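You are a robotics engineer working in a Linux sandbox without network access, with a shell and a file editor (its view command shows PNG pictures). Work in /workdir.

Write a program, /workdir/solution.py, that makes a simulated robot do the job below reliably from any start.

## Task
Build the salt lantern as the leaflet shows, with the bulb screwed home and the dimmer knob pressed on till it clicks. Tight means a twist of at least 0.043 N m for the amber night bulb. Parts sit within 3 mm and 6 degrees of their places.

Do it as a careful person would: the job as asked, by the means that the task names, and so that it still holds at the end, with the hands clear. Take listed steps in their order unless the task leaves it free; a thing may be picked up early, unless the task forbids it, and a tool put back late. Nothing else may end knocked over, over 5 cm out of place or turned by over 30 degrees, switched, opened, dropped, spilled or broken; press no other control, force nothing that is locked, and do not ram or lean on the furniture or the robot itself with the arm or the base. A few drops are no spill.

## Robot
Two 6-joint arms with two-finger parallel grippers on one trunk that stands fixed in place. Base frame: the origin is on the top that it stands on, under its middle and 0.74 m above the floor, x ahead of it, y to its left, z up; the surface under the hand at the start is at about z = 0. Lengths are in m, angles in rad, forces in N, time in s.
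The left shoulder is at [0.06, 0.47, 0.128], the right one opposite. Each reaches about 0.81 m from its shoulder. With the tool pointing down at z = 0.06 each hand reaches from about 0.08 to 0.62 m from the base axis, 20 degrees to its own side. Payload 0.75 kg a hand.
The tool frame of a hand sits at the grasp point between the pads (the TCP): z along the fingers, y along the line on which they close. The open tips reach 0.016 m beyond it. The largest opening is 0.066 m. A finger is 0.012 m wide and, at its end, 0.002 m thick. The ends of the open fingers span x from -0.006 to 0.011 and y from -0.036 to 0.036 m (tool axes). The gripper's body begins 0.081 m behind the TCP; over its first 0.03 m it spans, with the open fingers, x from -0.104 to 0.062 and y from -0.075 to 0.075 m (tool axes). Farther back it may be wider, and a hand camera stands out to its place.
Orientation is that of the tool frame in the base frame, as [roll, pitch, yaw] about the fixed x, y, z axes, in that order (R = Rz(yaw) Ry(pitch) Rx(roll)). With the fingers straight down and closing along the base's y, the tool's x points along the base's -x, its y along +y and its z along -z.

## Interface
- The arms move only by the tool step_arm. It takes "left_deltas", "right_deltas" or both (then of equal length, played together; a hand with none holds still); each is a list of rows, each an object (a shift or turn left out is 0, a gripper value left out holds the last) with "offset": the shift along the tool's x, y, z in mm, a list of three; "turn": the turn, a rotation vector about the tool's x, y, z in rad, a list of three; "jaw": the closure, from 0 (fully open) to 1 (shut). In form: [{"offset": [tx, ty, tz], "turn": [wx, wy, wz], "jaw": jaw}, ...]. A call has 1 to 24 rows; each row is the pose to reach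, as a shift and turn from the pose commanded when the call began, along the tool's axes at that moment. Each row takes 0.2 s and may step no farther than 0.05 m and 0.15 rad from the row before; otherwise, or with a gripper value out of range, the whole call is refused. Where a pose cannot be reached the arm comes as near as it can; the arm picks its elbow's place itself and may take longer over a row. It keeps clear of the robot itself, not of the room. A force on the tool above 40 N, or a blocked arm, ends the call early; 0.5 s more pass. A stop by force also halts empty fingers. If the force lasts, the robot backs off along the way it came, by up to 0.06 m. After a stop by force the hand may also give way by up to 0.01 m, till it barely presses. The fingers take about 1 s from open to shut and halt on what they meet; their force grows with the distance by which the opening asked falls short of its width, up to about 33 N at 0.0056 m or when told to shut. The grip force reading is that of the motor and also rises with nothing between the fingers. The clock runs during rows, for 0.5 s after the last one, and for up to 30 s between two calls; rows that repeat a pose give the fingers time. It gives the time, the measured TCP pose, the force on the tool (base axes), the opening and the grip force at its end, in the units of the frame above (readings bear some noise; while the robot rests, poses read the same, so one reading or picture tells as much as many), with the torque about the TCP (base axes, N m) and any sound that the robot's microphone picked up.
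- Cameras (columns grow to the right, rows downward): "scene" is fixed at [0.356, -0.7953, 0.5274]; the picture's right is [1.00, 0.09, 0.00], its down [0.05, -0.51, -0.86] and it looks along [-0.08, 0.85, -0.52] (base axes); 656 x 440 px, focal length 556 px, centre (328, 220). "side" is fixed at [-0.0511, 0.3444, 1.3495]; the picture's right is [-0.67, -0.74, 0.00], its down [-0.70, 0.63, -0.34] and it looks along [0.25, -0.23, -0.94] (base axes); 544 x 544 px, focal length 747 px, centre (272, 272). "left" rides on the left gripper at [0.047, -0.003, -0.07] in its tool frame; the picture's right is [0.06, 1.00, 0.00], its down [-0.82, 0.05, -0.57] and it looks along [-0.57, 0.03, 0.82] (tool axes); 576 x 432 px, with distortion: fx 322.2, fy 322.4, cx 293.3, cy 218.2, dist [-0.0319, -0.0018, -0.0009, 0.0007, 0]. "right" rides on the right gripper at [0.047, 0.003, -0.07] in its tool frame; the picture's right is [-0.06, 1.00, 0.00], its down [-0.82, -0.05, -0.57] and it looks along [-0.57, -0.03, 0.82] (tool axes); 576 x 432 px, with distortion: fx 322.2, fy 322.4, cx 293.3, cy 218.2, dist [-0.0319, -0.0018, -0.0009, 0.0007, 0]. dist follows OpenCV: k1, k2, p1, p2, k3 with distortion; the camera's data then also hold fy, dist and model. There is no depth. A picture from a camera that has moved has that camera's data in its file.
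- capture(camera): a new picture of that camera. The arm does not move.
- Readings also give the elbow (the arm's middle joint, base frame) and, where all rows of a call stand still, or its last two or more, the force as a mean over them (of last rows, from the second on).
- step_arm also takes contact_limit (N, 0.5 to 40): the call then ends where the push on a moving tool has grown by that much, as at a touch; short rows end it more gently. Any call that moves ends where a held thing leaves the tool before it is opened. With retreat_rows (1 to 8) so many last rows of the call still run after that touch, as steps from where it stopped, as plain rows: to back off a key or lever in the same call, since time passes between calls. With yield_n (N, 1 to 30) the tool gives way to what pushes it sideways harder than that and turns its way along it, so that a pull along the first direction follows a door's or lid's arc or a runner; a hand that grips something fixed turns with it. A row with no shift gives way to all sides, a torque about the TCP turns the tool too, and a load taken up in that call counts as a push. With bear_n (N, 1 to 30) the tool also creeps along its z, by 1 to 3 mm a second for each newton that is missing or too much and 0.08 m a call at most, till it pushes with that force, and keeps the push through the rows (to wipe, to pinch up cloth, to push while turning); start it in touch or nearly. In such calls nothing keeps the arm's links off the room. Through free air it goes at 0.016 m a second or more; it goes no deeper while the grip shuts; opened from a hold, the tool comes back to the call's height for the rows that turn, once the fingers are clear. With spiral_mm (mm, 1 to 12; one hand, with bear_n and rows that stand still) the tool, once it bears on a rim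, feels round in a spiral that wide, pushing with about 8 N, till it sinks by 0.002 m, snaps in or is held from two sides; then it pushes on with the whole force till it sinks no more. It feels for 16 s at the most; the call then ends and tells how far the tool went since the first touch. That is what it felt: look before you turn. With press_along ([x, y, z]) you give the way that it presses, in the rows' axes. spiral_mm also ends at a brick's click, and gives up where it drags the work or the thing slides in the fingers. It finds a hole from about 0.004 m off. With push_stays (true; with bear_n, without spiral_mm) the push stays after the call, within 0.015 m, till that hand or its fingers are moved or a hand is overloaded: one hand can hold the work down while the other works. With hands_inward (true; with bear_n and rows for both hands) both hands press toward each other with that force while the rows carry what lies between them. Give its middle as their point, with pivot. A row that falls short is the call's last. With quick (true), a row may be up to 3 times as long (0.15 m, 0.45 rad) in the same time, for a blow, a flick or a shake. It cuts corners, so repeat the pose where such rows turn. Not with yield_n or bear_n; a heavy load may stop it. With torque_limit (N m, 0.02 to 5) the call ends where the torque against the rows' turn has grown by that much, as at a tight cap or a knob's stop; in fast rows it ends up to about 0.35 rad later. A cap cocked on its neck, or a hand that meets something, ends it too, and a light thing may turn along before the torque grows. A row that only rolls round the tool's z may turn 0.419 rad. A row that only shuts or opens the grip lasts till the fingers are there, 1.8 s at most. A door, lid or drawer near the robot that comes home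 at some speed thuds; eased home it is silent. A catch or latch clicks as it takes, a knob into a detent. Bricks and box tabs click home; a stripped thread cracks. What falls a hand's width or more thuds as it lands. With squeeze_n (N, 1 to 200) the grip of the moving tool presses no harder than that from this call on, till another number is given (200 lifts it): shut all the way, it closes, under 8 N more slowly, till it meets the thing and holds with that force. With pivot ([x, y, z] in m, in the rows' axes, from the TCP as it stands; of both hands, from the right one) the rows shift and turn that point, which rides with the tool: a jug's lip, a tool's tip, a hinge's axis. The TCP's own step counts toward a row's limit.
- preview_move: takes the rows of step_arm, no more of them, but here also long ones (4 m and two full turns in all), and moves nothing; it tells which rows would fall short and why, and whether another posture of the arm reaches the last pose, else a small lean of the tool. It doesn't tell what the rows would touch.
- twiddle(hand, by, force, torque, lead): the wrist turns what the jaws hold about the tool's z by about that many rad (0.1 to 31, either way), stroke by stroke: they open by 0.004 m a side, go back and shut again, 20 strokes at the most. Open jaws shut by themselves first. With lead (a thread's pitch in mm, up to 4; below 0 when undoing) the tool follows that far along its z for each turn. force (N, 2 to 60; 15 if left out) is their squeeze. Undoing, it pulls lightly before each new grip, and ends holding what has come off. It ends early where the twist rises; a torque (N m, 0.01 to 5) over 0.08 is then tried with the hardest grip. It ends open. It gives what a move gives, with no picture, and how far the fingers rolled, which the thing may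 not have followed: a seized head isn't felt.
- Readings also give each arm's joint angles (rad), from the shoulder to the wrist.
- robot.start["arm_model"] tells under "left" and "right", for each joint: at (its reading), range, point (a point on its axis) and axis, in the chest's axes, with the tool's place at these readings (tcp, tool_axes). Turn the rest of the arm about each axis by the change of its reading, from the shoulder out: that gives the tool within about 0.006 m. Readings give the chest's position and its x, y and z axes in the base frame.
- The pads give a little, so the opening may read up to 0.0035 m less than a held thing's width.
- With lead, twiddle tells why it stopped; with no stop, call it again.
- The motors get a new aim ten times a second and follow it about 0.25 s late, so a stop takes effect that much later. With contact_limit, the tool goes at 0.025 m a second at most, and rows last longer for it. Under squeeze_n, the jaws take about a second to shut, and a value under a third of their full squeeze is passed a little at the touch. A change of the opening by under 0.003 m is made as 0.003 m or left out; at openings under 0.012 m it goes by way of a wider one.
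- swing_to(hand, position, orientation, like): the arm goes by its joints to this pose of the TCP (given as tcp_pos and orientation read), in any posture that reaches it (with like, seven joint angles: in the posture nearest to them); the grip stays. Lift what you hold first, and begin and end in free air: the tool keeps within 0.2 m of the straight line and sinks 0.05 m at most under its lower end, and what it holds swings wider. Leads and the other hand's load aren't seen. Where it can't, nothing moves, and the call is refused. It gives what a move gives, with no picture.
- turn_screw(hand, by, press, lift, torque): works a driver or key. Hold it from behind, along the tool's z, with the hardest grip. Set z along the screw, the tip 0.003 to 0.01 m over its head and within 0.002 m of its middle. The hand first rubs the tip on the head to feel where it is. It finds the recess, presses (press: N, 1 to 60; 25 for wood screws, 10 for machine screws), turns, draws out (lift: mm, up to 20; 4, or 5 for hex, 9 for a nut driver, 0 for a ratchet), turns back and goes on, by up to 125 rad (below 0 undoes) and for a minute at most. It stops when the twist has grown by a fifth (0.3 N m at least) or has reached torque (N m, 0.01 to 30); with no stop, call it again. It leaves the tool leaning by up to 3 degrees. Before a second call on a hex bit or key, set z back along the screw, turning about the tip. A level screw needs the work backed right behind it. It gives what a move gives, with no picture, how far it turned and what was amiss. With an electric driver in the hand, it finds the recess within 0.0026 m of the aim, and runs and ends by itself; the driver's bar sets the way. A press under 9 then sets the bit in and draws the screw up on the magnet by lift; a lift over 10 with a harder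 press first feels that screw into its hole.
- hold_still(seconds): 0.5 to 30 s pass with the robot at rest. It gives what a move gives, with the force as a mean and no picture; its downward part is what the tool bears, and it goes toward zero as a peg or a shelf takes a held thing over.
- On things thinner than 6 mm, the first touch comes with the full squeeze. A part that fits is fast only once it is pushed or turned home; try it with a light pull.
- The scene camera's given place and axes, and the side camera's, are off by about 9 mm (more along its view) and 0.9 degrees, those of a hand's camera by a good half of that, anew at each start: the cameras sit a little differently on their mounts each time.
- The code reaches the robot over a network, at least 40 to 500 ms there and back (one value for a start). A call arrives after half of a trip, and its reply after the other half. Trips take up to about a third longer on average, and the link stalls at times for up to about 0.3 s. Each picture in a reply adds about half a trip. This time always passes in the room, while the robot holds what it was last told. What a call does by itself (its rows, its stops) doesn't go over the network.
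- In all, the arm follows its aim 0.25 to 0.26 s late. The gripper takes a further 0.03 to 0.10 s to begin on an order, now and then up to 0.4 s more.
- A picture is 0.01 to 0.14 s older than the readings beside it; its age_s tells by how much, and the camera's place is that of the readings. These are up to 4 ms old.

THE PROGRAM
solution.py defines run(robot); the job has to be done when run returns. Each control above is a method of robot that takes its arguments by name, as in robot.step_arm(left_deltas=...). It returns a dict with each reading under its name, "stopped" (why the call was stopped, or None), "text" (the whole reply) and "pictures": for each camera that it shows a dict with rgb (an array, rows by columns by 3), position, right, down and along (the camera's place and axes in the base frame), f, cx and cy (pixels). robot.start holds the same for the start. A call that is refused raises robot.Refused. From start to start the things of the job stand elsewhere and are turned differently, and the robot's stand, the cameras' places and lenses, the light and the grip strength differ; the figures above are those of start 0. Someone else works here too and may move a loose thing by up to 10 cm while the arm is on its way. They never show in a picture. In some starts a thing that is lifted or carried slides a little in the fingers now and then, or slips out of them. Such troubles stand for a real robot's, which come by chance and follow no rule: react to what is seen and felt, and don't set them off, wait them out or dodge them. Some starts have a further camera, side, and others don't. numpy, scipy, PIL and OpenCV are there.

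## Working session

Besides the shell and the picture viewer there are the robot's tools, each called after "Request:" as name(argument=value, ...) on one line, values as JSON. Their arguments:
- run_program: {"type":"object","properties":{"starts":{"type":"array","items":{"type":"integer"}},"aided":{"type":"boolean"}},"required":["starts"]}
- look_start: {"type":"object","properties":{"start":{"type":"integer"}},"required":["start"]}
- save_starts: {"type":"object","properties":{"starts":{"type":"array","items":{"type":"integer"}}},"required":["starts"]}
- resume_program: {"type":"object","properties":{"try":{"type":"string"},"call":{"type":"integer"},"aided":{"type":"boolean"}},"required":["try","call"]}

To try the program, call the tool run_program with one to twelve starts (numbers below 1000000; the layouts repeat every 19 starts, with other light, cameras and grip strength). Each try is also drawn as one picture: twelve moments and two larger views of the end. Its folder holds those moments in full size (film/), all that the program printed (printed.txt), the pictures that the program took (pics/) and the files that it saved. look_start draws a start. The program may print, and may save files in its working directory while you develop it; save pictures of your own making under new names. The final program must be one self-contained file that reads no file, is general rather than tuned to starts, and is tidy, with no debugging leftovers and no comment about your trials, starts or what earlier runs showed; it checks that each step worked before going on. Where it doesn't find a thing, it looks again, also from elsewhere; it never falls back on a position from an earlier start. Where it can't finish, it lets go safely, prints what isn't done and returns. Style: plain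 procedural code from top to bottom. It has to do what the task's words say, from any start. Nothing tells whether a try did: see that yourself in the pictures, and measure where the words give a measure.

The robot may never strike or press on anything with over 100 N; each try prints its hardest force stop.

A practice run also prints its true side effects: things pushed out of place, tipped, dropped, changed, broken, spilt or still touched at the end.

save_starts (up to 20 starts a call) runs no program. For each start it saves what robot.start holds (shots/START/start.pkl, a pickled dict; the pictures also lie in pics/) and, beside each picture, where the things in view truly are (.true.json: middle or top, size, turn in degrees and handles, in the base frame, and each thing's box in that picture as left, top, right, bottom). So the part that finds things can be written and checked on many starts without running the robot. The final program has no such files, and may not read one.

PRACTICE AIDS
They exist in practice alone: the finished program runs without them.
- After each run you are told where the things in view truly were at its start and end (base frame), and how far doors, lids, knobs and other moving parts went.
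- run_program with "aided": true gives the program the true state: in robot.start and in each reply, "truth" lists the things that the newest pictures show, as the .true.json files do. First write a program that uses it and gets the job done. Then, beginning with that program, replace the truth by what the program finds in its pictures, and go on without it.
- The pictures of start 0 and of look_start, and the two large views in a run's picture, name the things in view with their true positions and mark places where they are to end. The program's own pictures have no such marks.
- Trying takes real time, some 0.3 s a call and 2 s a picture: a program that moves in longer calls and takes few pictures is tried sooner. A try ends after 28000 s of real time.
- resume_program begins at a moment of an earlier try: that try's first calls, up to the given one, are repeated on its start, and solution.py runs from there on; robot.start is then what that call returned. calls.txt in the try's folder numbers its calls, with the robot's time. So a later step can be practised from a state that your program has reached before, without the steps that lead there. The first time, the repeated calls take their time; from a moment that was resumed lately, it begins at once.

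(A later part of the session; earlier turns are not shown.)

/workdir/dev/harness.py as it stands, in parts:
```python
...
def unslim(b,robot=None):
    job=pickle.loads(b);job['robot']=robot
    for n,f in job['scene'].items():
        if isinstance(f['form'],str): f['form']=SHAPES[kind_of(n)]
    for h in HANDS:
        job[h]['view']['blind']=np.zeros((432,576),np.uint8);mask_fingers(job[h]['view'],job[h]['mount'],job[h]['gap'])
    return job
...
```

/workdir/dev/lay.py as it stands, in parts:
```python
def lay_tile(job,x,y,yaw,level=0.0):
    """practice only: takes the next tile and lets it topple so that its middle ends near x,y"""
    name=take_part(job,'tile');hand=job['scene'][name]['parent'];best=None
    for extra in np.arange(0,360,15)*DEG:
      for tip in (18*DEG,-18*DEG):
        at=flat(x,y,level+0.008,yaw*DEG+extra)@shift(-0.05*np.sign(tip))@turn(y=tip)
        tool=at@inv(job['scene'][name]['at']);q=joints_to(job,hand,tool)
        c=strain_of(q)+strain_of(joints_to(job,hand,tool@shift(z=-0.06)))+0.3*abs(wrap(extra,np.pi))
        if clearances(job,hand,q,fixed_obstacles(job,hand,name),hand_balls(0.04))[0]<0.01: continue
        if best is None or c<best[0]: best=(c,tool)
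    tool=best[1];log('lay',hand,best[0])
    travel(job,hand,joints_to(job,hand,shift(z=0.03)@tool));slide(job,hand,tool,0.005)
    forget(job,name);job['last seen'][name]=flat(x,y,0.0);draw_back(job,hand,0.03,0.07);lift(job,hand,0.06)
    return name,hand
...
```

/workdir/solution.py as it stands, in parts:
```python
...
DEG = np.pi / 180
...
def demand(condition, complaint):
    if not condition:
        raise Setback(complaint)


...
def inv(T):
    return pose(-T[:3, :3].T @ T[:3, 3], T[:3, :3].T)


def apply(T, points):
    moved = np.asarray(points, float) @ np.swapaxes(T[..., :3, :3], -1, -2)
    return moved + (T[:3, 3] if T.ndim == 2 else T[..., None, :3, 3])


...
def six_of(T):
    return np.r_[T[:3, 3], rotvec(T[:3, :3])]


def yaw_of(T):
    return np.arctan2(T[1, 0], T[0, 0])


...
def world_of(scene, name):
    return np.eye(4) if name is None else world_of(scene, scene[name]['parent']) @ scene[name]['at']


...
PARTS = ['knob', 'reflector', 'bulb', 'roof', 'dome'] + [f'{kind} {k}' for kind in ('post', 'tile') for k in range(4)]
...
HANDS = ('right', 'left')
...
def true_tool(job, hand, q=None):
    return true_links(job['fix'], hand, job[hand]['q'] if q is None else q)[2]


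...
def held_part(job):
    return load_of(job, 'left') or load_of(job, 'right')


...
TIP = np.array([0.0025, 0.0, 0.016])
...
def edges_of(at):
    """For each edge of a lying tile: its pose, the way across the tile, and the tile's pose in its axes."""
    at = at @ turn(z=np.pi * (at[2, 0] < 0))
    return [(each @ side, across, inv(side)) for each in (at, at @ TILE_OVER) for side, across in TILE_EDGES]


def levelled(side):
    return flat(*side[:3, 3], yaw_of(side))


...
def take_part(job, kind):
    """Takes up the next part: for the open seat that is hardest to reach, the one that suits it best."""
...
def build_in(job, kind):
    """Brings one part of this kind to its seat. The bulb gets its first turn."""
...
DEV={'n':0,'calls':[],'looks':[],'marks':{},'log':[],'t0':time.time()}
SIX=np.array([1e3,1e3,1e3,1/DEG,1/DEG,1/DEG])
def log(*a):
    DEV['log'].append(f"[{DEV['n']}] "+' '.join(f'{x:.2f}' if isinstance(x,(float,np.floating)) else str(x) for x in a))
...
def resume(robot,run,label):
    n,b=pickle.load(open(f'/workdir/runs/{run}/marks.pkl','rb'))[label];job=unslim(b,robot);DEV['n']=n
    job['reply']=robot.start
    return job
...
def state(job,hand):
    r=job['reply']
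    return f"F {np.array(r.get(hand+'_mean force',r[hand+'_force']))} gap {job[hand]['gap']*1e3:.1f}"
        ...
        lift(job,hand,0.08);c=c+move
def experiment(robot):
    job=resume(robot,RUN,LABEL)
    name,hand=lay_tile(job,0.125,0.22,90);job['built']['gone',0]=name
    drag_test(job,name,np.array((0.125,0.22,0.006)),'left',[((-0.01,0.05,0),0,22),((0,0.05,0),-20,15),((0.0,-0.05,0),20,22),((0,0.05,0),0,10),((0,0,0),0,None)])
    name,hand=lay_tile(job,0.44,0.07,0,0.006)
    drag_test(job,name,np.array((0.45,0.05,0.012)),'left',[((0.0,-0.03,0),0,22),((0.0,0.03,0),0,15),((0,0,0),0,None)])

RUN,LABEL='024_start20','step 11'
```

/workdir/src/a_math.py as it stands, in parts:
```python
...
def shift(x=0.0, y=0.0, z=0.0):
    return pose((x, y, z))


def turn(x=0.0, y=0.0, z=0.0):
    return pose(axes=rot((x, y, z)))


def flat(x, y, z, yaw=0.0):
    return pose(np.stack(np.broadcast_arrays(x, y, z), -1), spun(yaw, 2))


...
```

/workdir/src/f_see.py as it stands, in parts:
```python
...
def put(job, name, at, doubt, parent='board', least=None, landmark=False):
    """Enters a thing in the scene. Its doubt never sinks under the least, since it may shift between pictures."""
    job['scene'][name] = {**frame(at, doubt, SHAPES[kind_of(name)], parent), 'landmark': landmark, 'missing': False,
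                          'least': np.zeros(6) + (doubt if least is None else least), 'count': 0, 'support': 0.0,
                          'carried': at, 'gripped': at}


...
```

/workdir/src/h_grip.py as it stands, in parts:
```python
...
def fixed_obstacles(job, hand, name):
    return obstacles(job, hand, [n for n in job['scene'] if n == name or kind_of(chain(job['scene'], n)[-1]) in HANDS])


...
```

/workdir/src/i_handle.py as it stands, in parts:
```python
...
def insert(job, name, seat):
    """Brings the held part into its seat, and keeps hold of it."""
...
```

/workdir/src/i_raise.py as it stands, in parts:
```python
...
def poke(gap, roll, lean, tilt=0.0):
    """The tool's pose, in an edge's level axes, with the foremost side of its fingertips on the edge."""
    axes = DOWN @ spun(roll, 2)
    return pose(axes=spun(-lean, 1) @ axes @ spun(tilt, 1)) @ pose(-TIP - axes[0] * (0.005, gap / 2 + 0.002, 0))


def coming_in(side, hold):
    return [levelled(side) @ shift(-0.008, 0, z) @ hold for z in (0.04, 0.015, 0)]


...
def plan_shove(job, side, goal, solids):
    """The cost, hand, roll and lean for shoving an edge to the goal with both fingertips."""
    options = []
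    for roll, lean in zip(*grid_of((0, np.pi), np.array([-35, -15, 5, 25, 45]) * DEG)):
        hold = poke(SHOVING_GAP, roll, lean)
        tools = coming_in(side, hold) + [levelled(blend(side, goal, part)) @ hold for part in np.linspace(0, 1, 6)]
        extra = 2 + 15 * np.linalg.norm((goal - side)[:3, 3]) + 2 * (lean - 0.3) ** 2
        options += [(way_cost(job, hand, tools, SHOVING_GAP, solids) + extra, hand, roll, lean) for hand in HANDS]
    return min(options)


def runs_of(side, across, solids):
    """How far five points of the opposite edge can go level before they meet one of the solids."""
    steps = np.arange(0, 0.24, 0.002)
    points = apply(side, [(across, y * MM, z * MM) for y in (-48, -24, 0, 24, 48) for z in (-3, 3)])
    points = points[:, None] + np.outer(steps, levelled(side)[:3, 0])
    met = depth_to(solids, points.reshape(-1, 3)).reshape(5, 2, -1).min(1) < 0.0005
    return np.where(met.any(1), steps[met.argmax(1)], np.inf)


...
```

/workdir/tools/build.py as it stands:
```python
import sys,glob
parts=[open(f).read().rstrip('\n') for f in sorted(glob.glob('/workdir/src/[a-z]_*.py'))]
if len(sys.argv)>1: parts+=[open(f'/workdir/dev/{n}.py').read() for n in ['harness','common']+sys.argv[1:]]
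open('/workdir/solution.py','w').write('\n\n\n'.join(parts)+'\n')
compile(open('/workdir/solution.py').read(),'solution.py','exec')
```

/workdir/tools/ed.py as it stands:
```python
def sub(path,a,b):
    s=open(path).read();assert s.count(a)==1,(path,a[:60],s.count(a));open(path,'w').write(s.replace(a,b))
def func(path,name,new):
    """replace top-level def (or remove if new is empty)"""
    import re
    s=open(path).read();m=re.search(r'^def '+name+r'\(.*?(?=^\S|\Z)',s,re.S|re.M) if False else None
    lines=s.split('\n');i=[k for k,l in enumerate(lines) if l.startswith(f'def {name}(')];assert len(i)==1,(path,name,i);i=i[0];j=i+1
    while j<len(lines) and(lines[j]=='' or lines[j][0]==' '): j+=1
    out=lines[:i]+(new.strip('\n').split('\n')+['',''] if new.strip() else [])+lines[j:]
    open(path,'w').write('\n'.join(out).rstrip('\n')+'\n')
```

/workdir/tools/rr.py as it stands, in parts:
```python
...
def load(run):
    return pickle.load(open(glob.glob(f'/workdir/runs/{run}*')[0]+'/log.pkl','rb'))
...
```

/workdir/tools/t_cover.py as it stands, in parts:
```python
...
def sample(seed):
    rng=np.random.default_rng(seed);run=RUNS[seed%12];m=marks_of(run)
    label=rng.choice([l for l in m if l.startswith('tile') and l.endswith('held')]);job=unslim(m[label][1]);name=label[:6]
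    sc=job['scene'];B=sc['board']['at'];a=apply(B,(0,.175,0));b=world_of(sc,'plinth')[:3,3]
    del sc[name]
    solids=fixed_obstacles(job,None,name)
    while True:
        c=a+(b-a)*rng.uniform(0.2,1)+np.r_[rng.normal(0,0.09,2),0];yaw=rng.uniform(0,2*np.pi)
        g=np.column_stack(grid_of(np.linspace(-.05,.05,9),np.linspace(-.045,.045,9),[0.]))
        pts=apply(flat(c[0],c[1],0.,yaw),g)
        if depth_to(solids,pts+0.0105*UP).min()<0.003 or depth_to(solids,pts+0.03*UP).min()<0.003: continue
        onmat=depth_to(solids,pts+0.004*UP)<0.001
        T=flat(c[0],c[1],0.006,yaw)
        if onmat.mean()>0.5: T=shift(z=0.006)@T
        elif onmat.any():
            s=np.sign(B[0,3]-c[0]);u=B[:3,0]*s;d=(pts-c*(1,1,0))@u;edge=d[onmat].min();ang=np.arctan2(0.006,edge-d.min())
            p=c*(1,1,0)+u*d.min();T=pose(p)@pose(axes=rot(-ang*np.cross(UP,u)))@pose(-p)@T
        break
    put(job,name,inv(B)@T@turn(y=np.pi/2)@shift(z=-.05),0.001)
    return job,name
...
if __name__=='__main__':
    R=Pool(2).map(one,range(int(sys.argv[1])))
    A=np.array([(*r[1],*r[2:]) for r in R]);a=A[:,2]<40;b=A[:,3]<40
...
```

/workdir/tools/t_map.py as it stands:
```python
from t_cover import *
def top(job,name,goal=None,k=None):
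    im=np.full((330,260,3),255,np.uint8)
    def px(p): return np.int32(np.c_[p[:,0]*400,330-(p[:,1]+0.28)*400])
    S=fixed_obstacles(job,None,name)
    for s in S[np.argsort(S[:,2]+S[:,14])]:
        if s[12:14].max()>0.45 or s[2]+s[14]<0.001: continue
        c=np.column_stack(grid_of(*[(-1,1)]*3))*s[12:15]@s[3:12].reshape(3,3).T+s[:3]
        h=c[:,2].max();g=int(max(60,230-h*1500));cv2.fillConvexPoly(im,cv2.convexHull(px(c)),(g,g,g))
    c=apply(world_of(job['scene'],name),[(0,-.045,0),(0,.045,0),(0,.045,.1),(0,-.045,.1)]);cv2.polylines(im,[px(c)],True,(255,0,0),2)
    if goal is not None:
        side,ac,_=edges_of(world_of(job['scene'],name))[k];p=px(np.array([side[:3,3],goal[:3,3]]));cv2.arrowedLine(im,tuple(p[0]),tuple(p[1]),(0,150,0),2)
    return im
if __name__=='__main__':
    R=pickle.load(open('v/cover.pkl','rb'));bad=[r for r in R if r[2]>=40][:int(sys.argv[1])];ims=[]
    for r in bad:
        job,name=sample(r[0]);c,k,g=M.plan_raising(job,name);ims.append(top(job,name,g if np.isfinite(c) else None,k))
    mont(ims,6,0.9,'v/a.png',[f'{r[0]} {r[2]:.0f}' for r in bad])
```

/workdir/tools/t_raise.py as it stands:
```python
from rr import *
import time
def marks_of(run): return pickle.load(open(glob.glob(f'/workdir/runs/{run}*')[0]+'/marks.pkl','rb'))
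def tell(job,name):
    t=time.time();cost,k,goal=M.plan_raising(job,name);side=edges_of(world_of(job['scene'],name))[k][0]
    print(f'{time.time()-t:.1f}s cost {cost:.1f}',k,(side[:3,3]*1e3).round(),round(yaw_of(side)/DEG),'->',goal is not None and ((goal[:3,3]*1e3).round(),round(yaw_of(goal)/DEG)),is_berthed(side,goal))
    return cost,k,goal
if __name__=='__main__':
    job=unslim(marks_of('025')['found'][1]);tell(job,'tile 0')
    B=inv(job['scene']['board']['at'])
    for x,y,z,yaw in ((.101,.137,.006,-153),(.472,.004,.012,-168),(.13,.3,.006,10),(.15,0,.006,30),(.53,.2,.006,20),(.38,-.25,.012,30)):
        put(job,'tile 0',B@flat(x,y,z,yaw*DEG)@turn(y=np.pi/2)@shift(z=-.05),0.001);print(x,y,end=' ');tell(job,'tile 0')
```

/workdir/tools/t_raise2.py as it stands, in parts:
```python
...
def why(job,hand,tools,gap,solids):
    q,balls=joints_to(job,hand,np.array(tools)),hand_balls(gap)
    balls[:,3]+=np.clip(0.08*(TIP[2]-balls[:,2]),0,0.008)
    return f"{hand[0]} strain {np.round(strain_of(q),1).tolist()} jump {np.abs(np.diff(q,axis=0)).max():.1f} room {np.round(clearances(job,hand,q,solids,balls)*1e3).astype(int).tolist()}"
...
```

View /workdir/v/a.png

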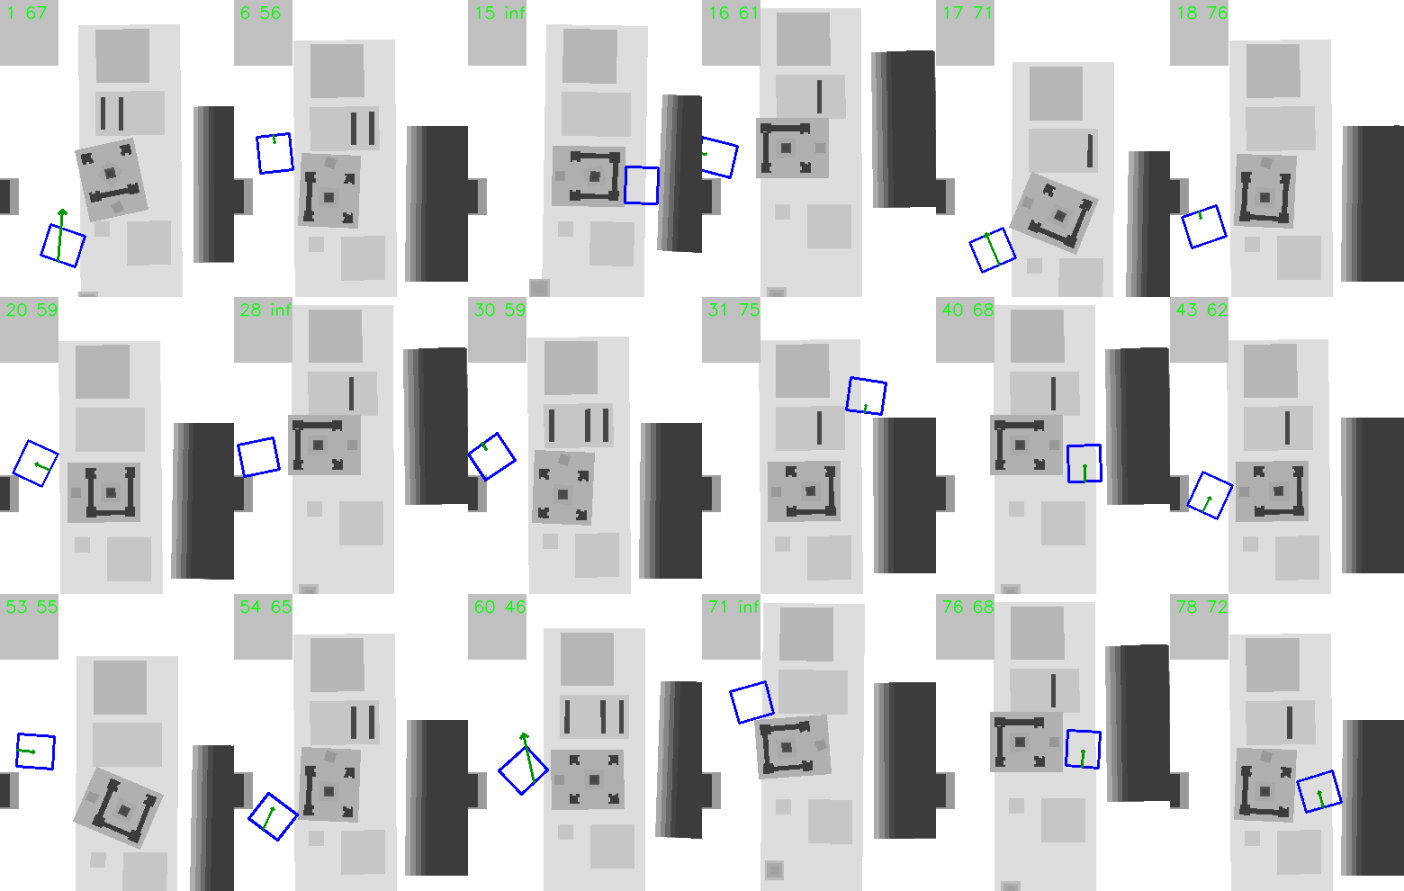

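```bash
cd /workdir && python3 - <<'E'
s=open('dev/lay.py').read()
s=s.replace("name=take_part(job,'tile');hand","name=held_part(job) or take_part(job,'tile');hand")
s=s.replace("    tool=best[1];","    demand(best is not None and np.isfinite(best[0]),'cannot lay');tool=best[1];")
s+='''
def snap(job,label):
    job['robot'].capture(camera='scene')
    log('   SNAP',label,[(np.round(np.array(t['centre'])*1e3).astype(int).tolist(),t['yaw'],t['tilt']) for t in DEV['truth'] if 'tile' in t['name'] and abs(t['centre'][2]-.056)>.0015],*[(apply(true_tool(job,h),TIP)*1e3,state(job,h)) for h in HANDS if true_tool(job,h)[2,3]<0.14])
@spy
def plan_raising(old,job,name):
    c,k,g=old(job,name);side=edges_of(world_of(job['scene'],name))[k][0]
    log('PLAN tile at',apply(world_of(job['scene'],name),(0,0,.05))*1e3,'cost',c,side[:3,3]*1e3,yaw_of(side)/DEG,'->',g is not None and (g[:3,3]*1e3,round(yaw_of(g)/DEG)));snap(job,'plan');return c,k,g
@spy
def come_to_edge(old,job,name,k,hand,gap,hold):
    r=old(job,name,k,hand,gap,hold);log('EDGE',hand,gap,six_of(inv(levelled(r[0])@hold)@true_tool(job,hand))*SIX);return r
@spy
def tip_up(old,job,name,k):
    DEV['tipping']=1
    try: return old(job,name,k)
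    finally: DEV['tipping']=0;snap(job,'tipped')
@spy
def tipping(old,side,across,roll,tilt):
    DEV['tilt']=(roll/DEG,tilt/DEG);return old(side,across,roll,tilt)
@spy
def send(old,job,hand,aims,*a,**kw):
    r=old(job,hand,aims,*a,**kw)
    if DEV.get('tipping') and true_tool(job,hand)[2,3]<0.14: snap(job,f"send {len(aims)} {r} {np.round(DEV['tilt'])}")
    return r
'''
open('dev/lay.py','w').write(s)
open('dev/e11.py','w').write('''def experiment(robot):
    job=resume(robot,RUN,LABEL)
    for place in PLACES:
        try: lay_tile(job,*place)
        except Setback as e: log('SETBACK lay',e)
        for _ in range(3):
            try:
                if not held_part(job): take_part(job,'tile')
                log('HOLDING',held_part(job));break
            except Setback as e: log('SETBACK',e)
        else: return
    go_on_until(job)
def go_on_until(job):
    try: build_in(job,'tile');log('BUILT')
    except Setback as e: log('SETBACK',e)
''')
E
python3 tools/build.py lay e11 && echo "RUN,LABEL,PLACES='024_start20','step 11',[(0.125,0.22,90),(0.13,-0.12,60)]" >> solution.py
```

```text
(no output)
```

Request:
resume_program(try="024_start20", call=327, aided=true)

```text
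start 20: the program ran to its end; ended at 1120 s after 142 calls; force stops 0; side effects: none; picture: runs/030_start20/film.png
truly, at the start (base frame, m): lantern plinth middle [0.304, 0.041, 0.034], turned 12.0 degrees; brass reflector middle [0.218, -0.157, 0.012], turned -29.0 degrees; grooved post middle [0.371, -0.1, 0.069], turned -90.0 degrees; grooved post middle [0.371, -0.17, 0.069], turned -90.0 degrees; grooved post middle [0.441, -0.1, 0.069], turned -90.0 degrees; grooved post middle [0.441, -0.17, 0.069], turned -90.0 degrees; salt tile middle [0.281, 0.225, 0.056], turned -90.0 degrees; salt tile middle [0.331, 0.225, 0.056], turned -90.0 degrees; salt tile middle [0.381, 0.225, 0.056], turned -90.0 degrees; salt tile middle [0.431, 0.225, 0.056], turned -90.0 degrees; lantern roof middle [0.336, 0.385, 0.026], turned -90.0 degrees; salt dome middle [0.237, -0.296, 0.027], turned -46.0 degrees; amber night bulb middle [0.434, -0.283, 0.019], turned 44.0 degrees; brass dimmer knob middle [0.488, -0.254, 0.014], turned -160.0 degrees; project board middle [0.356, 0.05, 0.011], turned -90.0 degrees; lantern leaflet middle [0.618, 0.028, 0.133], turned -90.0 degrees
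truly, at the end (base frame, m): lantern plinth middle [0.304, 0.042, 0.034], turned 12.0 degrees; brass reflector middle [0.3, 0.06, 0.042], turned -62.0 degrees; grooved post middle [0.342, 0.124, 0.085], turned 12.0 degrees; grooved post middle [0.236, 0.101, 0.085], turned 102.0 degrees; grooved post middle [0.364, 0.018, 0.085], turned -78.0 degrees; grooved post middle [0.259, -0.004, 0.085], turned -168.0 degrees; salt tile middle [0.281, 0.225, 0.056], turned -90.0 degrees; salt tile middle [0.331, 0.225, 0.056], turned -90.0 degrees; salt tile middle [0.356, 0.071, 0.086], turned -78.0 degrees; salt tile middle [0.431, 0.225, 0.056], turned -90.0 degrees; lantern roof middle [0.336, 0.385, 0.026], turned -90.0 degrees; salt dome middle [0.237, -0.296, 0.027], turned -46.0 degrees; amber night bulb middle [0.3, 0.059, 0.078], turned -98.0 degrees; brass dimmer knob middle [0.32, -0.034, 0.044], turned -45.0 degrees; project board middle [0.356, 0.05, 0.011], turned -90.0 degrees; lantern leaflet middle [0.618, 0.028, 0.133], turned -90.0 degrees
```

```bash
cd /workdir; cat runs/030_start20/log.txt | grep -v "look\|eye" | cut -c1-220 | head -70
```

```text
[329] PICK tile 2 left tilt -10 z 56
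[337]    got [-0.   0.  -0.5] F [0.7 0.4 4.7] gap 11.4
[339] lay left 0.00
[352] PLAN tile at [124.6 210.    6.1] cost 3.20 [ 79.6 210.9   6.5] -1.18 -> (array([124.6, 210. ,   6.5]), -1)
[353]    SNAP plan [([119, 207, 6], -1.0, 90)]
[356] SETBACK the tile is not where it was
[365] PLAN tile at [151.6 138.9   5.9] cost 6.83 [149.5  88.9   6.2] 87.51 -> (array([151.4, 133.9,   6.2]), 88)
[366]    SNAP plan [([146, 136, 6], -3.0, 90)]
[372] EDGE left 0.05 [ 4.4 -0.1 -7.3 -0.1  0.2 -0.2]
[384] PLAN tile at [153.6 185.8   5.8] cost 2.44 [108.7 187.8   5.9] -2.53 -> (array([132.6, 185.6,   5.9]), 0)
[385]    SNAP plan [([148, 182, 6], -3.0, 90)]
[392] EDGE left 0.05 [ 6.8  0.1 -3.5  0.1  0.  -0.4]
[403] PLAN tile at [176.  184.1   5.9] cost 0.00 [131.  184.1   5.8] 0.01 -> (array([131. , 183.8,   5.8]), 0)
[404]    SNAP plan [([170, 181, 6], 0.0, 90)]
[407]    SNAP send 13 True [-90.  40.] [([170, 181, 6], 0.0, 90)] (array([109.3, 184.8,  45. ]), 'F [-0.1 -0.2  1.5] gap 21.8')
[410]    SNAP send 10 True [-90.  40.] [([170, 181, 6], 0.0, 90)] (array([111.1, 183.8,  18.8]), 'F [-0.5 -1.3  1.8] gap 21.8')
[413]    SNAP send 7 True [-90.  40.] [([170, 181, 6], 0.0, 90)] (array([109.5, 183.7,   3.5]), 'F [-0.8 -1.   2.2] gap 21.8')
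[413] EDGE left 0.02 [ 0.2 -8.3 -1.  -0.1 -0.3  0.1]
[417]    SNAP send 59 True [90.  0.] [([197, 181, 47], 0.0, 90)] (array([189.1, 181.9,  84.1]), 'F [-1.6  0.9 -1.4] gap 21.8')
[419]    SNAP send 2 True [90.  0.] [([194, 181, 45], 0.0, 90)] (array([190. , 181.4,  84.9]), 'F [-0.4  0.8 -1. ] gap 37.9')
[422]    SNAP send 45 True [90.  0.] [([195, 181, 46], 0.0, 90)] (array([203.3, 182.5,  67.6]), 'F [ 0.  0. -2.] gap 37.9')
[424]    SNAP send 2 True [90.  0.] [([204, 180, 49], 0.0, 90)] (array([203. , 181.3,  68.5]), 'F [-0.3 -0.4 -0.5] gap 11.4')
[426]    SNAP send 3 True [90.  0.] [([204, 180, 50], 0.0, 90)] (array([203.4, 181.2,  68.7]), 'F [-0.1 -0.7 -0.1] gap 11.4')
[427]    SNAP tipped [([204, 180, 50], 0.0, 90)] (array([203.4, 181.2,  68.7]), 'F [-0.1 -0.7 -0.1] gap 11.4')
[429] HOLDING tile 2
[429] SETBACK lay cannot lay
[429] HOLDING tile 2
[432] PICK tile 2 right tilt -40 z 82
[441]    got [-0.1  0.   1.5] F [-1.4 -4.1  0. ] gap 11.4
[446] MARK tile 2 held cpu 32.94 wall 260.67
[450]    carry off [ 1.6 -1.3 -2.1 -0.2 -0.2 -0.2] F [-1.5 -1.4 -2.4] gap 11.4
[451]    carry off [-1.3 -1.4 -2.3 -0.1  0.1 -0. ] F [-4.1 -5.3 -3.8] gap 11.4
[454]    carry off [  0.1  -3.7 -15.4  -1.4   0.9  -0.3] F [ 3.5  4.9 -2. ] gap 11.4
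[455]    carry off [-0.5 -1.  -1.4 -0.3  0.2 -0.1] F [-4. -5. -5.] gap 11.4
[458]    carry off [-1.2 -1.4 -0.2 -0.1  0.2  0.1] F [-4.3 -5.5 -4.5] gap 11.4
[460] ENTER tile 2 True 8.12
[462]    carry off [-0.3 -0.2 -3.  -0.4 -0.   0.1] F [-0.4  0.2 -0.8] gap 11.4
[463]    carry off [ 1.2  1.5  1.4  0.6  0.2 -0.2] F [ 1.5 -0.6  8.7] gap 11.4
[465] MARK tile 2 in cpu 36.56 wall 313.82
[469] BUILT
[469] END cpu 36.97
```

```bash
cd /workdir && cat > dev/e11.py <<'E'
def experiment(robot):
    job=resume(robot,RUN,LABEL)
    for place in PLACES:
        try: place and lay_tile(job,*place)
        except Setback as e: log('SETBACK lay',e)
        for _ in range(4):
            try: build_in(job,'tile');log('BUILT');break
            except Setback as e: log('SETBACK',e)
        else:
            if held_part(job): return
            job['built']['gone',place]=next(n for n in PARTS if 'tile' in n and n not in job['built'].values() and (n not in job['scene'] or job['scene'][n].get('fallen')))
E
python3 tools/build.py lay e11 && echo "RUN,LABEL,PLACES='024_start20','step 14',[None]" >> solution.py
cat > tools/rl.sh <<'E'
#!/bin/bash
grep -E "PLAN|SETBACK|BUILT|SNAP (tipped|plan|send [0-9][0-9] |send 2 )|lay|Trace|Error|SAYS.*stopped|PICK" /workdir/runs/$1*/log.txt | sed 's/array//g; s/  */ /g' | cut -c1-${2:-170}
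E
chmod +x tools/rl.sh
```

```text
(no output)
```

Request:
resume_program(try="024_start20", call=406, aided=true)

```text
start 20: the program ran to its end; ended at 1045 s after 38 calls; force stops 0; side effects: none; picture: runs/031_start20/film.png
truly, at the start (base frame, m): lantern plinth middle [0.304, 0.041, 0.034], turned 12.0 degrees; brass reflector middle [0.218, -0.157, 0.012], turned -29.0 degrees; grooved post middle [0.371, -0.1, 0.069], turned -90.0 degrees; grooved post middle [0.371, -0.17, 0.069], turned -90.0 degrees; grooved post middle [0.441, -0.1, 0.069], turned -90.0 degrees; grooved post middle [0.441, -0.17, 0.069], turned -90.0 degrees; salt tile middle [0.281, 0.225, 0.056], turned -90.0 degrees; salt tile middle [0.331, 0.225, 0.056], turned -90.0 degrees; salt tile middle [0.381, 0.225, 0.056], turned -90.0 degrees; salt tile middle [0.431, 0.225, 0.056], turned -90.0 degrees; lantern roof middle [0.336, 0.385, 0.026], turned -90.0 degrees; salt dome middle [0.237, -0.296, 0.027], turned -46.0 degrees; amber night bulb middle [0.434, -0.283, 0.019], turned 44.0 degrees; brass dimmer knob middle [0.488, -0.254, 0.014], turned -160.0 degrees; project board middle [0.356, 0.05, 0.011], turned -90.0 degrees; lantern leaflet middle [0.618, 0.028, 0.133], turned -90.0 degrees
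truly, at the end (base frame, m): lantern plinth middle [0.304, 0.042, 0.034], turned 12.0 degrees; brass reflector middle [0.3, 0.06, 0.042], turned -62.0 degrees; grooved post middle [0.342, 0.124, 0.085], turned 12.0 degrees; grooved post middle [0.236, 0.101, 0.085], turned 102.0 degrees; grooved post middle [0.363, 0.018, 0.085], turned -78.0 degrees; grooved post middle [0.258, -0.004, 0.085], turned -168.0 degrees; salt tile middle [0.288, 0.115, 0.086], turned 12.0 degrees; salt tile middle [0.331, 0.225, 0.056], turned -90.0 degrees; salt tile middle [0.311, 0.005, 0.086], turned 11.0 degrees; salt tile middle [0.355, 0.072, 0.086], turned 101.0 degrees; lantern roof middle [0.336, 0.385, 0.026], turned -90.0 degrees; salt dome middle [0.237, -0.296, 0.027], turned -46.0 degrees; amber night bulb middle [0.3, 0.059, 0.078], turned -98.0 degrees; brass dimmer knob middle [0.32, -0.035, 0.044], turned -45.0 degrees; project board middle [0.356, 0.05, 0.011], turned -90.0 degrees; lantern leaflet middle [0.618, 0.028, 0.133], turned -90.0 degrees
```

```bash
cd /workdir && tools/rl.sh 031; python3 tools/build.py lay e11 && echo "RUN,LABEL,PLACES='024_start20','step 11',[(0.44,0.05,0,0.006),(0.13,0.33,30),(0.21,0.25,20,0.006),(0.42,0.23,0,0.021)]" >> solution.py
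```

```text
[414] PICK tile 0 left tilt 0 z 56
[444] BUILT
```

Request:
resume_program(try="024_start20", call=327, aided=true)

```text
start 20: the program ran to its end; ended at 1810 s after 419 calls; force stops 0; side effects: none; picture: runs/032_start20/film.png
truly, at the start (base frame, m): lantern plinth middle [0.304, 0.041, 0.034], turned 12.0 degrees; brass reflector middle [0.218, -0.157, 0.012], turned -29.0 degrees; grooved post middle [0.371, -0.1, 0.069], turned -90.0 degrees; grooved post middle [0.371, -0.17, 0.069], turned -90.0 degrees; grooved post middle [0.441, -0.1, 0.069], turned -90.0 degrees; grooved post middle [0.441, -0.17, 0.069], turned -90.0 degrees; salt tile middle [0.281, 0.225, 0.056], turned -90.0 degrees; salt tile middle [0.331, 0.225, 0.056], turned -90.0 degrees; salt tile middle [0.381, 0.225, 0.056], turned -90.0 degrees; salt tile middle [0.431, 0.225, 0.056], turned -90.0 degrees; lantern roof middle [0.336, 0.385, 0.026], turned -90.0 degrees; salt dome middle [0.237, -0.296, 0.027], turned -46.0 degrees; amber night bulb middle [0.434, -0.283, 0.019], turned 44.0 degrees; brass dimmer knob middle [0.488, -0.254, 0.014], turned -160.0 degrees; project board middle [0.356, 0.05, 0.011], turned -90.0 degrees; lantern leaflet middle [0.618, 0.028, 0.133], turned -90.0 degrees
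truly, at the end (base frame, m): lantern plinth middle [0.304, 0.042, 0.034], turned 12.0 degrees; brass reflector middle [0.301, 0.06, 0.042], turned -62.0 degrees; grooved post middle [0.342, 0.124, 0.085], turned 12.0 degrees; grooved post middle [0.237, 0.101, 0.085], turned 102.0 degrees; grooved post middle [0.364, 0.017, 0.085], turned -78.0 degrees; grooved post middle [0.259, -0.004, 0.085], turned -168.0 degrees; salt tile middle [0.289, 0.114, 0.086], turned 12.0 degrees; salt tile middle [0.429, 0.131, 0.02], turned -88.0 degrees; salt tile middle [0.453, 0.032, 0.012], turned -97.0 degrees; salt tile middle [0.356, 0.071, 0.086], turned -79.0 degrees; lantern roof middle [0.337, 0.385, 0.026], turned -90.0 degrees; salt dome middle [0.237, -0.296, 0.027], turned -46.0 degrees; amber night bulb middle [0.301, 0.059, 0.078], turned -98.0 degrees; brass dimmer knob middle [0.32, -0.035, 0.044], turned -45.0 degrees; project board middle [0.357, 0.05, 0.011], turned -90.0 degrees; lantern leaflet middle [0.618, 0.028, 0.133], turned -90.0 degrees
```

```bash
cd /workdir; tools/rl.sh 032
```

```text
[329] PICK tile 2 left tilt -10 z 56
[339] lay left 0.16
[353] PLAN tile at [452.9 61.8 26.3] cost 77.06 [474.4 100.9 20.2] -118.76 -> (([452.7, 86.4, 20.2]), -90)
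[354] SNAP plan [([447, 57, 26], -119.0, 77)]
[374] PLAN tile at [458. 37.7 11.9] cost inf [507.6 31.8 12.7] 173.26 -> (([495.1, 45.8, 12.7]), -168)
[375] SNAP plan [([452, 32, 12], -97.0, 90)]
[375] SETBACK the tile seems to lie where the hands cannot take it
[383] PLAN tile at [459. 37.4 11.9] cost inf [508.7 31.8 12. ] 173.50 -> (([496.1, 45.6, 12. ]), -168)
[384] SNAP plan [([452, 32, 12], -97.0, 90)]
[384] SETBACK the tile seems to lie where the hands cannot take it
[393] PLAN tile at [457.7 37.6 12.1] cost inf [507.4 31.7 13.2] 173.28 -> (([496.8, 46.1, 13.2]), -168)
[394] SNAP plan [([452, 32, 12], -97.0, 90)]
[394] SETBACK the tile seems to lie where the hands cannot take it
[402] PLAN tile at [459.1 37.7 12. ] cost inf [409.4 43.2 12.5] -6.32 -> False
[403] SNAP plan [([452, 32, 12], -97.0, 90)]
[403] SETBACK the tile seems to lie where the hands cannot take it
[404] PICK tile 3 left tilt -10 z 56
[414] lay left 1.48
[429] PLAN tile at [137.3 313.5 5.7] cost 14.08 [177. 292.4 5.5] 151.95 -> (([162.3, 313.7, 5.5]), -180)
[430] SNAP plan [([452, 32, 12], -97.0, 90), ([133, 311, 6], -28.0, 90)]
[447] PLAN tile at [134. 314.5 5.8] cost 14.45 [174.6 295.1 5.9] 154.46 -> (([159. , 314.7, 5.9]), -180)
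[448] SNAP plan [([452, 32, 12], -97.0, 90), ([130, 312, 6], -26.0, 90)]
[466] PLAN tile at [125.8 310. 6.1] cost 12.84 [164.9 287.8 5.5] 150.44 -> (([150.8, 310.2, 5.5]), -180)
[467] SNAP plan [([452, 32, 12], -97.0, 90), ([121, 308, 6], -30.0, 90)]
[483] PLAN tile at [120.1 306.7 5.7] cost 7.72 [ 82.2 330.9 5.6] -32.62 -> (([131.1, 306.8, 5.6]), 0)
[484] SNAP plan [([452, 32, 12], -97.0, 90), ([116, 304, 6], -33.0, 90)]
[502] PLAN tile at [174.4 300.3 6.1] cost 1.39 [129.4 301. 6.4] -0.85 -> (([131.4, 300. , 6.4]), 0)
[503] SNAP plan [([452, 32, 12], -97.0, 90), ([170, 297, 6], -1.0, 90)]
[507] SNAP send 27 True [-90. 40.] [([452, 32, 12], -97.0, 90), ([170, 297, 6], -1.0, 90)] (([107. , 301.4, 45.7]), 'F [ 0.4 -2.6 -0.5] gap 22.6')
[510] SNAP send 11 True [-90. 40.] [([452, 32, 12], -97.0, 90), ([170, 297, 6], -1.0, 90)] (([109.9, 301.1, 20.8]), 'F [ 0.2 -1. 1.3] gap 22.6')
[517] SNAP send 59 True [90. 20.] [([452, 32, 12], -97.0, 90), ([206, 297, 50], 0.0, 90)] (([190. , 296.7, 84.9]), 'F [-0.3 1.1 1.5] gap 22.7')
[519] SNAP send 2 True [90. 20.] [([452, 32, 12], -97.0, 90), ([195, 297, 46], 0.0, 90)] (([189.9, 296.6, 84.9]), 'F [-0.5 1. 0.3] gap 37.8')
[522] SNAP send 44 True [90. 20.] [([452, 32, 12], -97.0, 90), ([196, 297, 46], 0.0, 90)] (([202.7, 298.4, 69.2]), 'F [-0.7 0. -0.6] gap 37.8')
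[524] SNAP send 2 True [90. 20.] [([452, 32, 12], -97.0, 90), ([204, 297, 49], 0.0, 90)] (([202.2, 297.7, 69.2]), 'F [-0.7 -0.6 -0.5] gap 11.4')
[527] SNAP tipped [([452, 32, 12], -97.0, 90), ([204, 297, 49], 0.0, 90)] (([202.4, 297.5, 69.3]), 'F [-0.3 -0.7 0.3] gap 11.4')
[532] PICK tile 3 right tilt -40 z 82
[568] BUILT
[570] PICK tile 0 left tilt -10 z 56
[580] lay left 0.00
[595] PLAN tile at [211.6 251.7 16.3] cost 47.72 [259.1 264.6 25.2] -164.83 -> (([215.7, 252.8, 25.2]), -165)
[596] SNAP plan [([207, 248, 17], 104.0, 80), ([452, 32, 12], -97.0, 90), ([355, 71, 86], -79.0, 0)]
[599] SETBACK the tile is not where it was
[608] PLAN tile at [139.8 277.3 5.8] cost 5.76 [ 90. 273. 5.7] 5.01 -> (([121.8, 277.2, 5.7]), 0)
[609] SNAP plan [([136, 274, 6], 95.0, 90), ([452, 32, 12], -97.0, 90), ([355, 71, 86], -79.0, 0)]
[626] PLAN tile at [171.1 278.8 5.9] cost 0.91 [121.1 278.4 5.9] 0.38 -> (([121.1, 278.4, 5.9]), 0)
[627] SNAP plan [([167, 276, 6], 90.0, 90), ([452, 32, 12], -97.0, 90), ([355, 71, 86], -79.0, 0)]
[631] SNAP send 26 True [-90. 40.] [([167, 276, 6], 90.0, 90), ([452, 32, 12], -97.0, 90), ([355, 71, 86], -79.0, 0)] (([ 99.8, 277. , 46.4]), 'F [ 0.2 -2. -0.3] gap 22.2
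[634] SNAP send 11 True [-90. 40.] [([167, 276, 6], 90.0, 90), ([452, 32, 12], -97.0, 90), ([355, 71, 86], -79.0, 0)] (([100.4, 278.4, 19.6]), 'F [ 0.5 -0.9 1.7] gap 22.2
[641] SNAP send 57 True [90. 20.] [([197, 276, 52], 93.0, 160), ([453, 32, 12], -97.0, 90), ([355, 71, 86], -79.0, 0)] (([187.9, 276.7, 95. ]), 'F [-0.1 0.7 -1.2] gap 22.
[643] SNAP send 2 True [90. 20.] [([191, 275, 48], 91.0, 160), ([453, 32, 12], -97.0, 90), ([355, 71, 86], -79.0, 0)] (([188.2, 276.2, 95.4]), 'F [-0.3 -0.3 -1.1] gap 38.
[646] SNAP send 44 True [90. 20.] [([191, 275, 48], 91.0, 160), ([453, 32, 12], -97.0, 90), ([355, 71, 86], -79.0, 0)] (([198.7, 278.6, 78.2]), 'F [-0.5 -0.4 -2.1] gap 38
[648] SNAP send 2 True [90. 20.] [([199, 275, 50], 90.0, 166), ([453, 32, 12], -97.0, 90), ([355, 71, 86], -79.0, 0)] (([197.5, 277.9, 77.7]), 'F [-1.2 0.1 -0.4] gap 11.5
[651] SNAP tipped [([199, 275, 50], 90.0, 166), ([453, 32, 12], -97.0, 90), ([355, 71, 86], -79.0, 0)] (([197.4, 277.8, 77.8]), 'F [-1.8 0.3 -0.1] gap 11.5')
[675] BUILT
[676] PICK tile 1 left tilt -10 z 56
[686] lay left 0.00
[698] PLAN tile at [430.2 231.8 26.7] cost 6.50 [429. 276.8 26.5] -88.40 -> (([431.6, 181.8, 26.5]), -88)
[699] SNAP plan [([289, 114, 86], 12.0, 180), ([426, 227, 27], -89.0, 90), ([453, 32, 12], -97.0, 90), ([355, 71, 86], -79.0, 0)]
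[716] PLAN tile at [458.6 37.2 12.1] cost inf [408.9 43. 12.2] -6.66 -> False
[717] SNAP plan [([289, 114, 86], 12.0, 180), ([429, 131, 20], -88.0, 90), ([453, 32, 12], -97.0, 90), ([356, 71, 86], -79.0, 0)]
[717] SETBACK the tile seems to lie where the hands cannot take it
[727] PLAN tile at [458.8 37.7 11.9] cost inf [409.1 43.2 11.9] -6.41 -> False
[728] SNAP plan [([289, 114, 86], 12.0, 180), ([429, 131, 20], -88.0, 90), ([453, 32, 12], -97.0, 90), ([356, 71, 86], -79.0, 0)]
[728] SETBACK the tile seems to lie where the hands cannot take it
[736] PLAN tile at [458.8 37.2 12.3] cost inf [508.4 31.5 12.5] 173.43 -> (([495.9, 45.4, 12.5]), -168)
[737] SNAP plan [([289, 114, 86], 12.0, 180), ([429, 131, 20], -88.0, 90), ([453, 32, 12], -97.0, 90), ([356, 71, 86], -79.0, 0)]
[737] SETBACK the tile seems to lie where the hands cannot take it
[745] PLAN tile at [458.8 37.4 11.9] cost inf [508.5 31.7 12.1] 173.53 -> (([495.9, 45.4, 12.1]), -168)
[746] SNAP plan [([289, 114, 86], 12.0, 180), ([429, 131, 20], -88.0, 90), ([453, 32, 12], -97.0, 90), ([356, 71, 86], -79.0, 0)]
[746] SETBACK the tile seems to lie where the hands cannot take it
```

```bash
cd /workdir && grep -E "^\[(43[0-9]|44[0-7]|45[0-9]|47[0-9])\]" runs/032_start20/log.txt | grep -v "look" | cut -c1-170; cat > tools/t_raise3.py <<'E'
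from t_raise2 import *
from t_route import explain
D=load('032')
for n in (373,715):
    job=unslim([l for l in D['looks'] if l[0]>=n][0][3]);name='tile 9'
    for x in [x for x in job['scene'] if 'tile' in x and job['scene'][x].get('fallen')]: del job['scene'][x]
    put(job,name,inv(job['scene']['board']['at'])@flat(.4585,.0375,.012,-6.5*DEG)@turn(y=np.pi/2)@shift(z=-.05),0.001)
    at,solids=world_of(job['scene'],name),fixed_obstacles(job,None,name)
    print('leaflet margin',job['scene']['leaflet'].get('margin'))
    for k,(side,across,_) in enumerate(edges_of(at)):
        print(k,(side[:3,3]*1e3).round(),round(yaw_of(side)/DEG),runs_of(side,across,solids)*1e3)
        if k%2:
            hand='left' if yaw_of(side)<0 else 'right'
            for roll in (0,np.pi):
                for lean in (5,25,45): print('  ',round(roll),lean,why(job,hand,coming_in(side,poke(.05,roll,lean*DEG)),.05,solids))
E
python3 tools/t_raise3.py 2>&1 | tail -40; sed -n 1,25p tools/t_route.py
```

```text
[430]    SNAP plan [([452, 32, 12], -97.0, 90), ([133, 311, 6], -28.0, 90)]
[433]    eye tile 3 [ 0.5 -0.4  0.4  0.1 -0.   0.6] 1.00/58
[435]    eye tile 3 [ 0.9  1.1  0.8 -0.1  0.1 -2. ] 1.00/53
[436] EDGE left 0.05 [ 7.4 -0.4 -0.3 -0.2  0.   0.2]
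[447] PLAN tile at [134.  314.5   5.8] cost 14.45 [174.6 295.1   5.9] 154.46 -> (array([159. , 314.7,   5.9]), -180)
[452]    eye tile 3 [-1.  -0.3 -0.1  0.1  0.5 -0.9] 1.00/60
[454]    eye tile 3 [-0.7  1.  -1.4 -0.3 -0.3  2.2] 1.00/55
[455] EDGE left 0.05 [ 8.2 -0.9 -1.4  0.  -0.1  0.2]
[470]    eye tile 3 [-0.1 -0.8 -0.4  0.1  0.2  1.1] 0.93/87
[472]    eye tile 3 [-0.   0.6  0.2  0.1 -0.1  0.2] 0.92/63
[473] EDGE left 0.05 [ 7.4  0.8 -4.4 -0.   0.2  0.2]
leaflet margin 0.005
0 [508.  32.  12.] 174 [32. 24. 16.  8.  0.]
1 [453.  -7.  12.] 84 [inf inf inf 86. 84.]
   0 5 r strain [2.2, 1.0, 0.7] jump 0.1 room [-1, -13, -14]
   0 25 r strain [0.0, 0.0, 0.0] jump 0.1 room [19, 3, -4]
   0 45 r strain [0.0, 0.0, 0.0] jump 0.1 room [16, -3, -4]
   3 5 r strain [1.1, 0.5, 0.2] jump 0.1 room [6, -11, -11]
   3 25 r strain [0.0, 0.0, 0.0] jump 0.1 room [19, 2, -5]
   3 45 r strain [0.0, 0.0, 0.0] jump 0.1 room [15, -9, -24]
2 [409.  43.  12.] -7 [38. 34. 32. 28. 26.]
3 [464.  82.  12.] -97 [ 4. 66. 64. 60. inf]
   0 5 l strain [0.0, 0.0, 0.0] jump 0.1 room [27, 15, 5]
   0 25 l strain [0.0, 0.0, 0.0] jump 0.1 room [-1, -5, -9]
   0 45 l strain [0.0, 0.0, 0.0] jump 0.1 room [-19, -21, -21]
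   3 5 l strain [0.0, 0.0, 0.0] jump 0.1 room [27, 15, 5]
   3 25 l strain [0.0, 0.0, 0.0] jump 0.1 room [7, -10, -13]
   3 45 l strain [0.0, 0.0, 0.0] jump 0.1 room [-20, -20, -20]
leaflet margin 0.005
0 [508.  32.  12.] 174 [32. 24. 16.  6.  0.]
1 [453.  -7.  12.] 84 [inf inf inf 86. 84.]
   0 5 r strain [2.1, 1.0, 0.6] jump 0.1 room [-2, -14, -14]
   0 25 r strain [0.0, 0.0, 0.0] jump 0.1 room [19, 3, -5]
   0 45 r strain [0.0, 0.0, 0.0] jump 0.1 room [16, -3, -4]
   3 5 r strain [1.2, 0.5, 0.3] jump 0.1 room [6, -12, -12]
   3 25 r strain [0.0, 0.0, 0.0] jump 0.1 room [19, 1, -5]
   3 45 r strain [0.0, 0.0, 0.0] jump 0.1 room [15, -9, -24]
2 [409.  43.  12.] -7 [38. 34. 32. 30. 26.]
3 [464.  82.  12.] -97 [ 4. 66. 64. 60. inf]
   0 5 l strain [0.0, 0.0, 0.0] jump 0.1 room [23, 13, 5]
   0 25 l strain [0.0, 0.0, 0.0] jump 0.1 room [28, 17, 2]
   0 45 l strain [0.0, 0.0, 0.0] jump 0.1 room [23, 9, -1]
   3 5 l strain [0.0, 0.0, 0.0] jump 0.1 room [24, 15, 5]
   3 25 l strain [0.0, 0.0, 0.0] jump 0.1 room [28, 17, 2]
   3 45 l strain [0.0, 0.0, 0.0] jump 0.1 room [21, 1, -9]
from rr import *
import time
def explain(job,hand,q):
    scene=job['scene'];balls=np.vstack([hand_balls(job[hand]['gap']),load_balls(job,hand)]);out=[]
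    for name,f in scene.items():
        if f['form'] is not None and kind_of(chain(scene,name)[-1])!=hand:
            s=obstacles(job,hand,[n for n in scene if n!=name])
            out.append((round(clearances(job,hand,q,s,balls)[0]*1e3),name))
    return sorted(out)[:3]
if __name__=='__main__':
  for run,lab in (('023_start36','step 13'),('023_start30','step 3')):
    marks=pickle.load(open(glob.glob(f'/workdir/runs/{run}*')[0]+'/marks.pkl','rb'))
    job=unslim(marks[lab][1]);hand='left';q=job[hand]['q']
    goal=joints_of(hand, pose((0.32, 0.45, 0.27), spun(170 * DEG, 1)))
    print(run,q.round(2).tolist(),goal.round(2).tolist(),strain_of(q))
    for t in np.linspace(0,1,11):
        x=q+(goal-q)*t;print(t,(true_tool(job,hand,x)[:3,3]*1e3).round(),explain(job,hand,x))
```

```bash
cd /workdir && python3 - <<'E'
import sys;sys.path.insert(0,'tools')
from ed import *
f='src/i_raise.py'
sub(f,"np.array([-35, -15, 5, 25, 45])","np.array([-10, 5, 25, 45])")
sub(f,'''    """How far five points of the opposite edge can go level before they meet one of the solids."""''','''    """How far five points of the opposite edge can go level before they meet one of the solids. Its corners may graze."""''')
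sub(f,"for y in (-48, -24, 0, 24, 48)","for y in (-36, -10, 0, 10, 36)")
sub('tools/t_cover.py',"yaw=rng.uniform(0,2*np.pi)\n","yaw=rng.uniform(0,2*np.pi)\n        if seed>=1000: c=apply(B,(rng.uniform(0.04,0.17),rng.uniform(-0.1,0.3),0))\n")
sub('tools/t_cover.py',"range(int(sys.argv[1]))","range(int(sys.argv[1]),int(sys.argv[2]))")
E
OMP_NUM_THREADS=1 python3 tools/t_cover.py 0 48;OMP_NUM_THREADS=1 python3 tools/t_cover.py 1000 1060;python3 tools/t_map.py 18
```

```text
shove 0.7916666666666666 two hands 0.0 either 0.7916666666666666 fallback 0.9791666666666666 t 2.0781332155068717
near 44 0.84 0.0 0.84
mid 0 nan nan nan
far 4 0.25 0.0 0.25
shove 0.3333333333333333 two hands 0.0 either 0.3333333333333333 fallback 0.95 t 2.131697936852773
near 0 nan nan nan
mid 1 1.0 0.0 1.0
far 59 0.32 0.0 0.32/workdir/tools/t_cover.py:43: RuntimeWarning: Mean of empty slice.
  for nm,s in(('near',A[:,0]<-0.1),('mid',abs(A[:,0])<=0.1),('far',A[:,0]>0.1)): print(nm,s.sum(),a[s].mean().round(2),b[s].mean().round(2),(a|b)[s].mean().round(2))
numpy/_core/_methods.py:144: RuntimeWarning: invalid value encountered in scalar divide
  ret = ret.dtype.type(ret / rcount)
/workdir/tools/t_cover.py:43: RuntimeWarning: Mean of empty slice.
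  for nm,s in(('near',A[:,0]<-0.1),('mid',abs(A[:,0])<=0.1),('far',A[:,0]>0.1)): print(nm,s.sum(),a[s].mean().round(2),b[s].mean().round(2),(a|b)[s].mean().round(2))
numpy/_core/_methods.py:144: RuntimeWarning: invalid value encountered in scalar divide
  ret = ret.dtype.type(ret / rcount)
```

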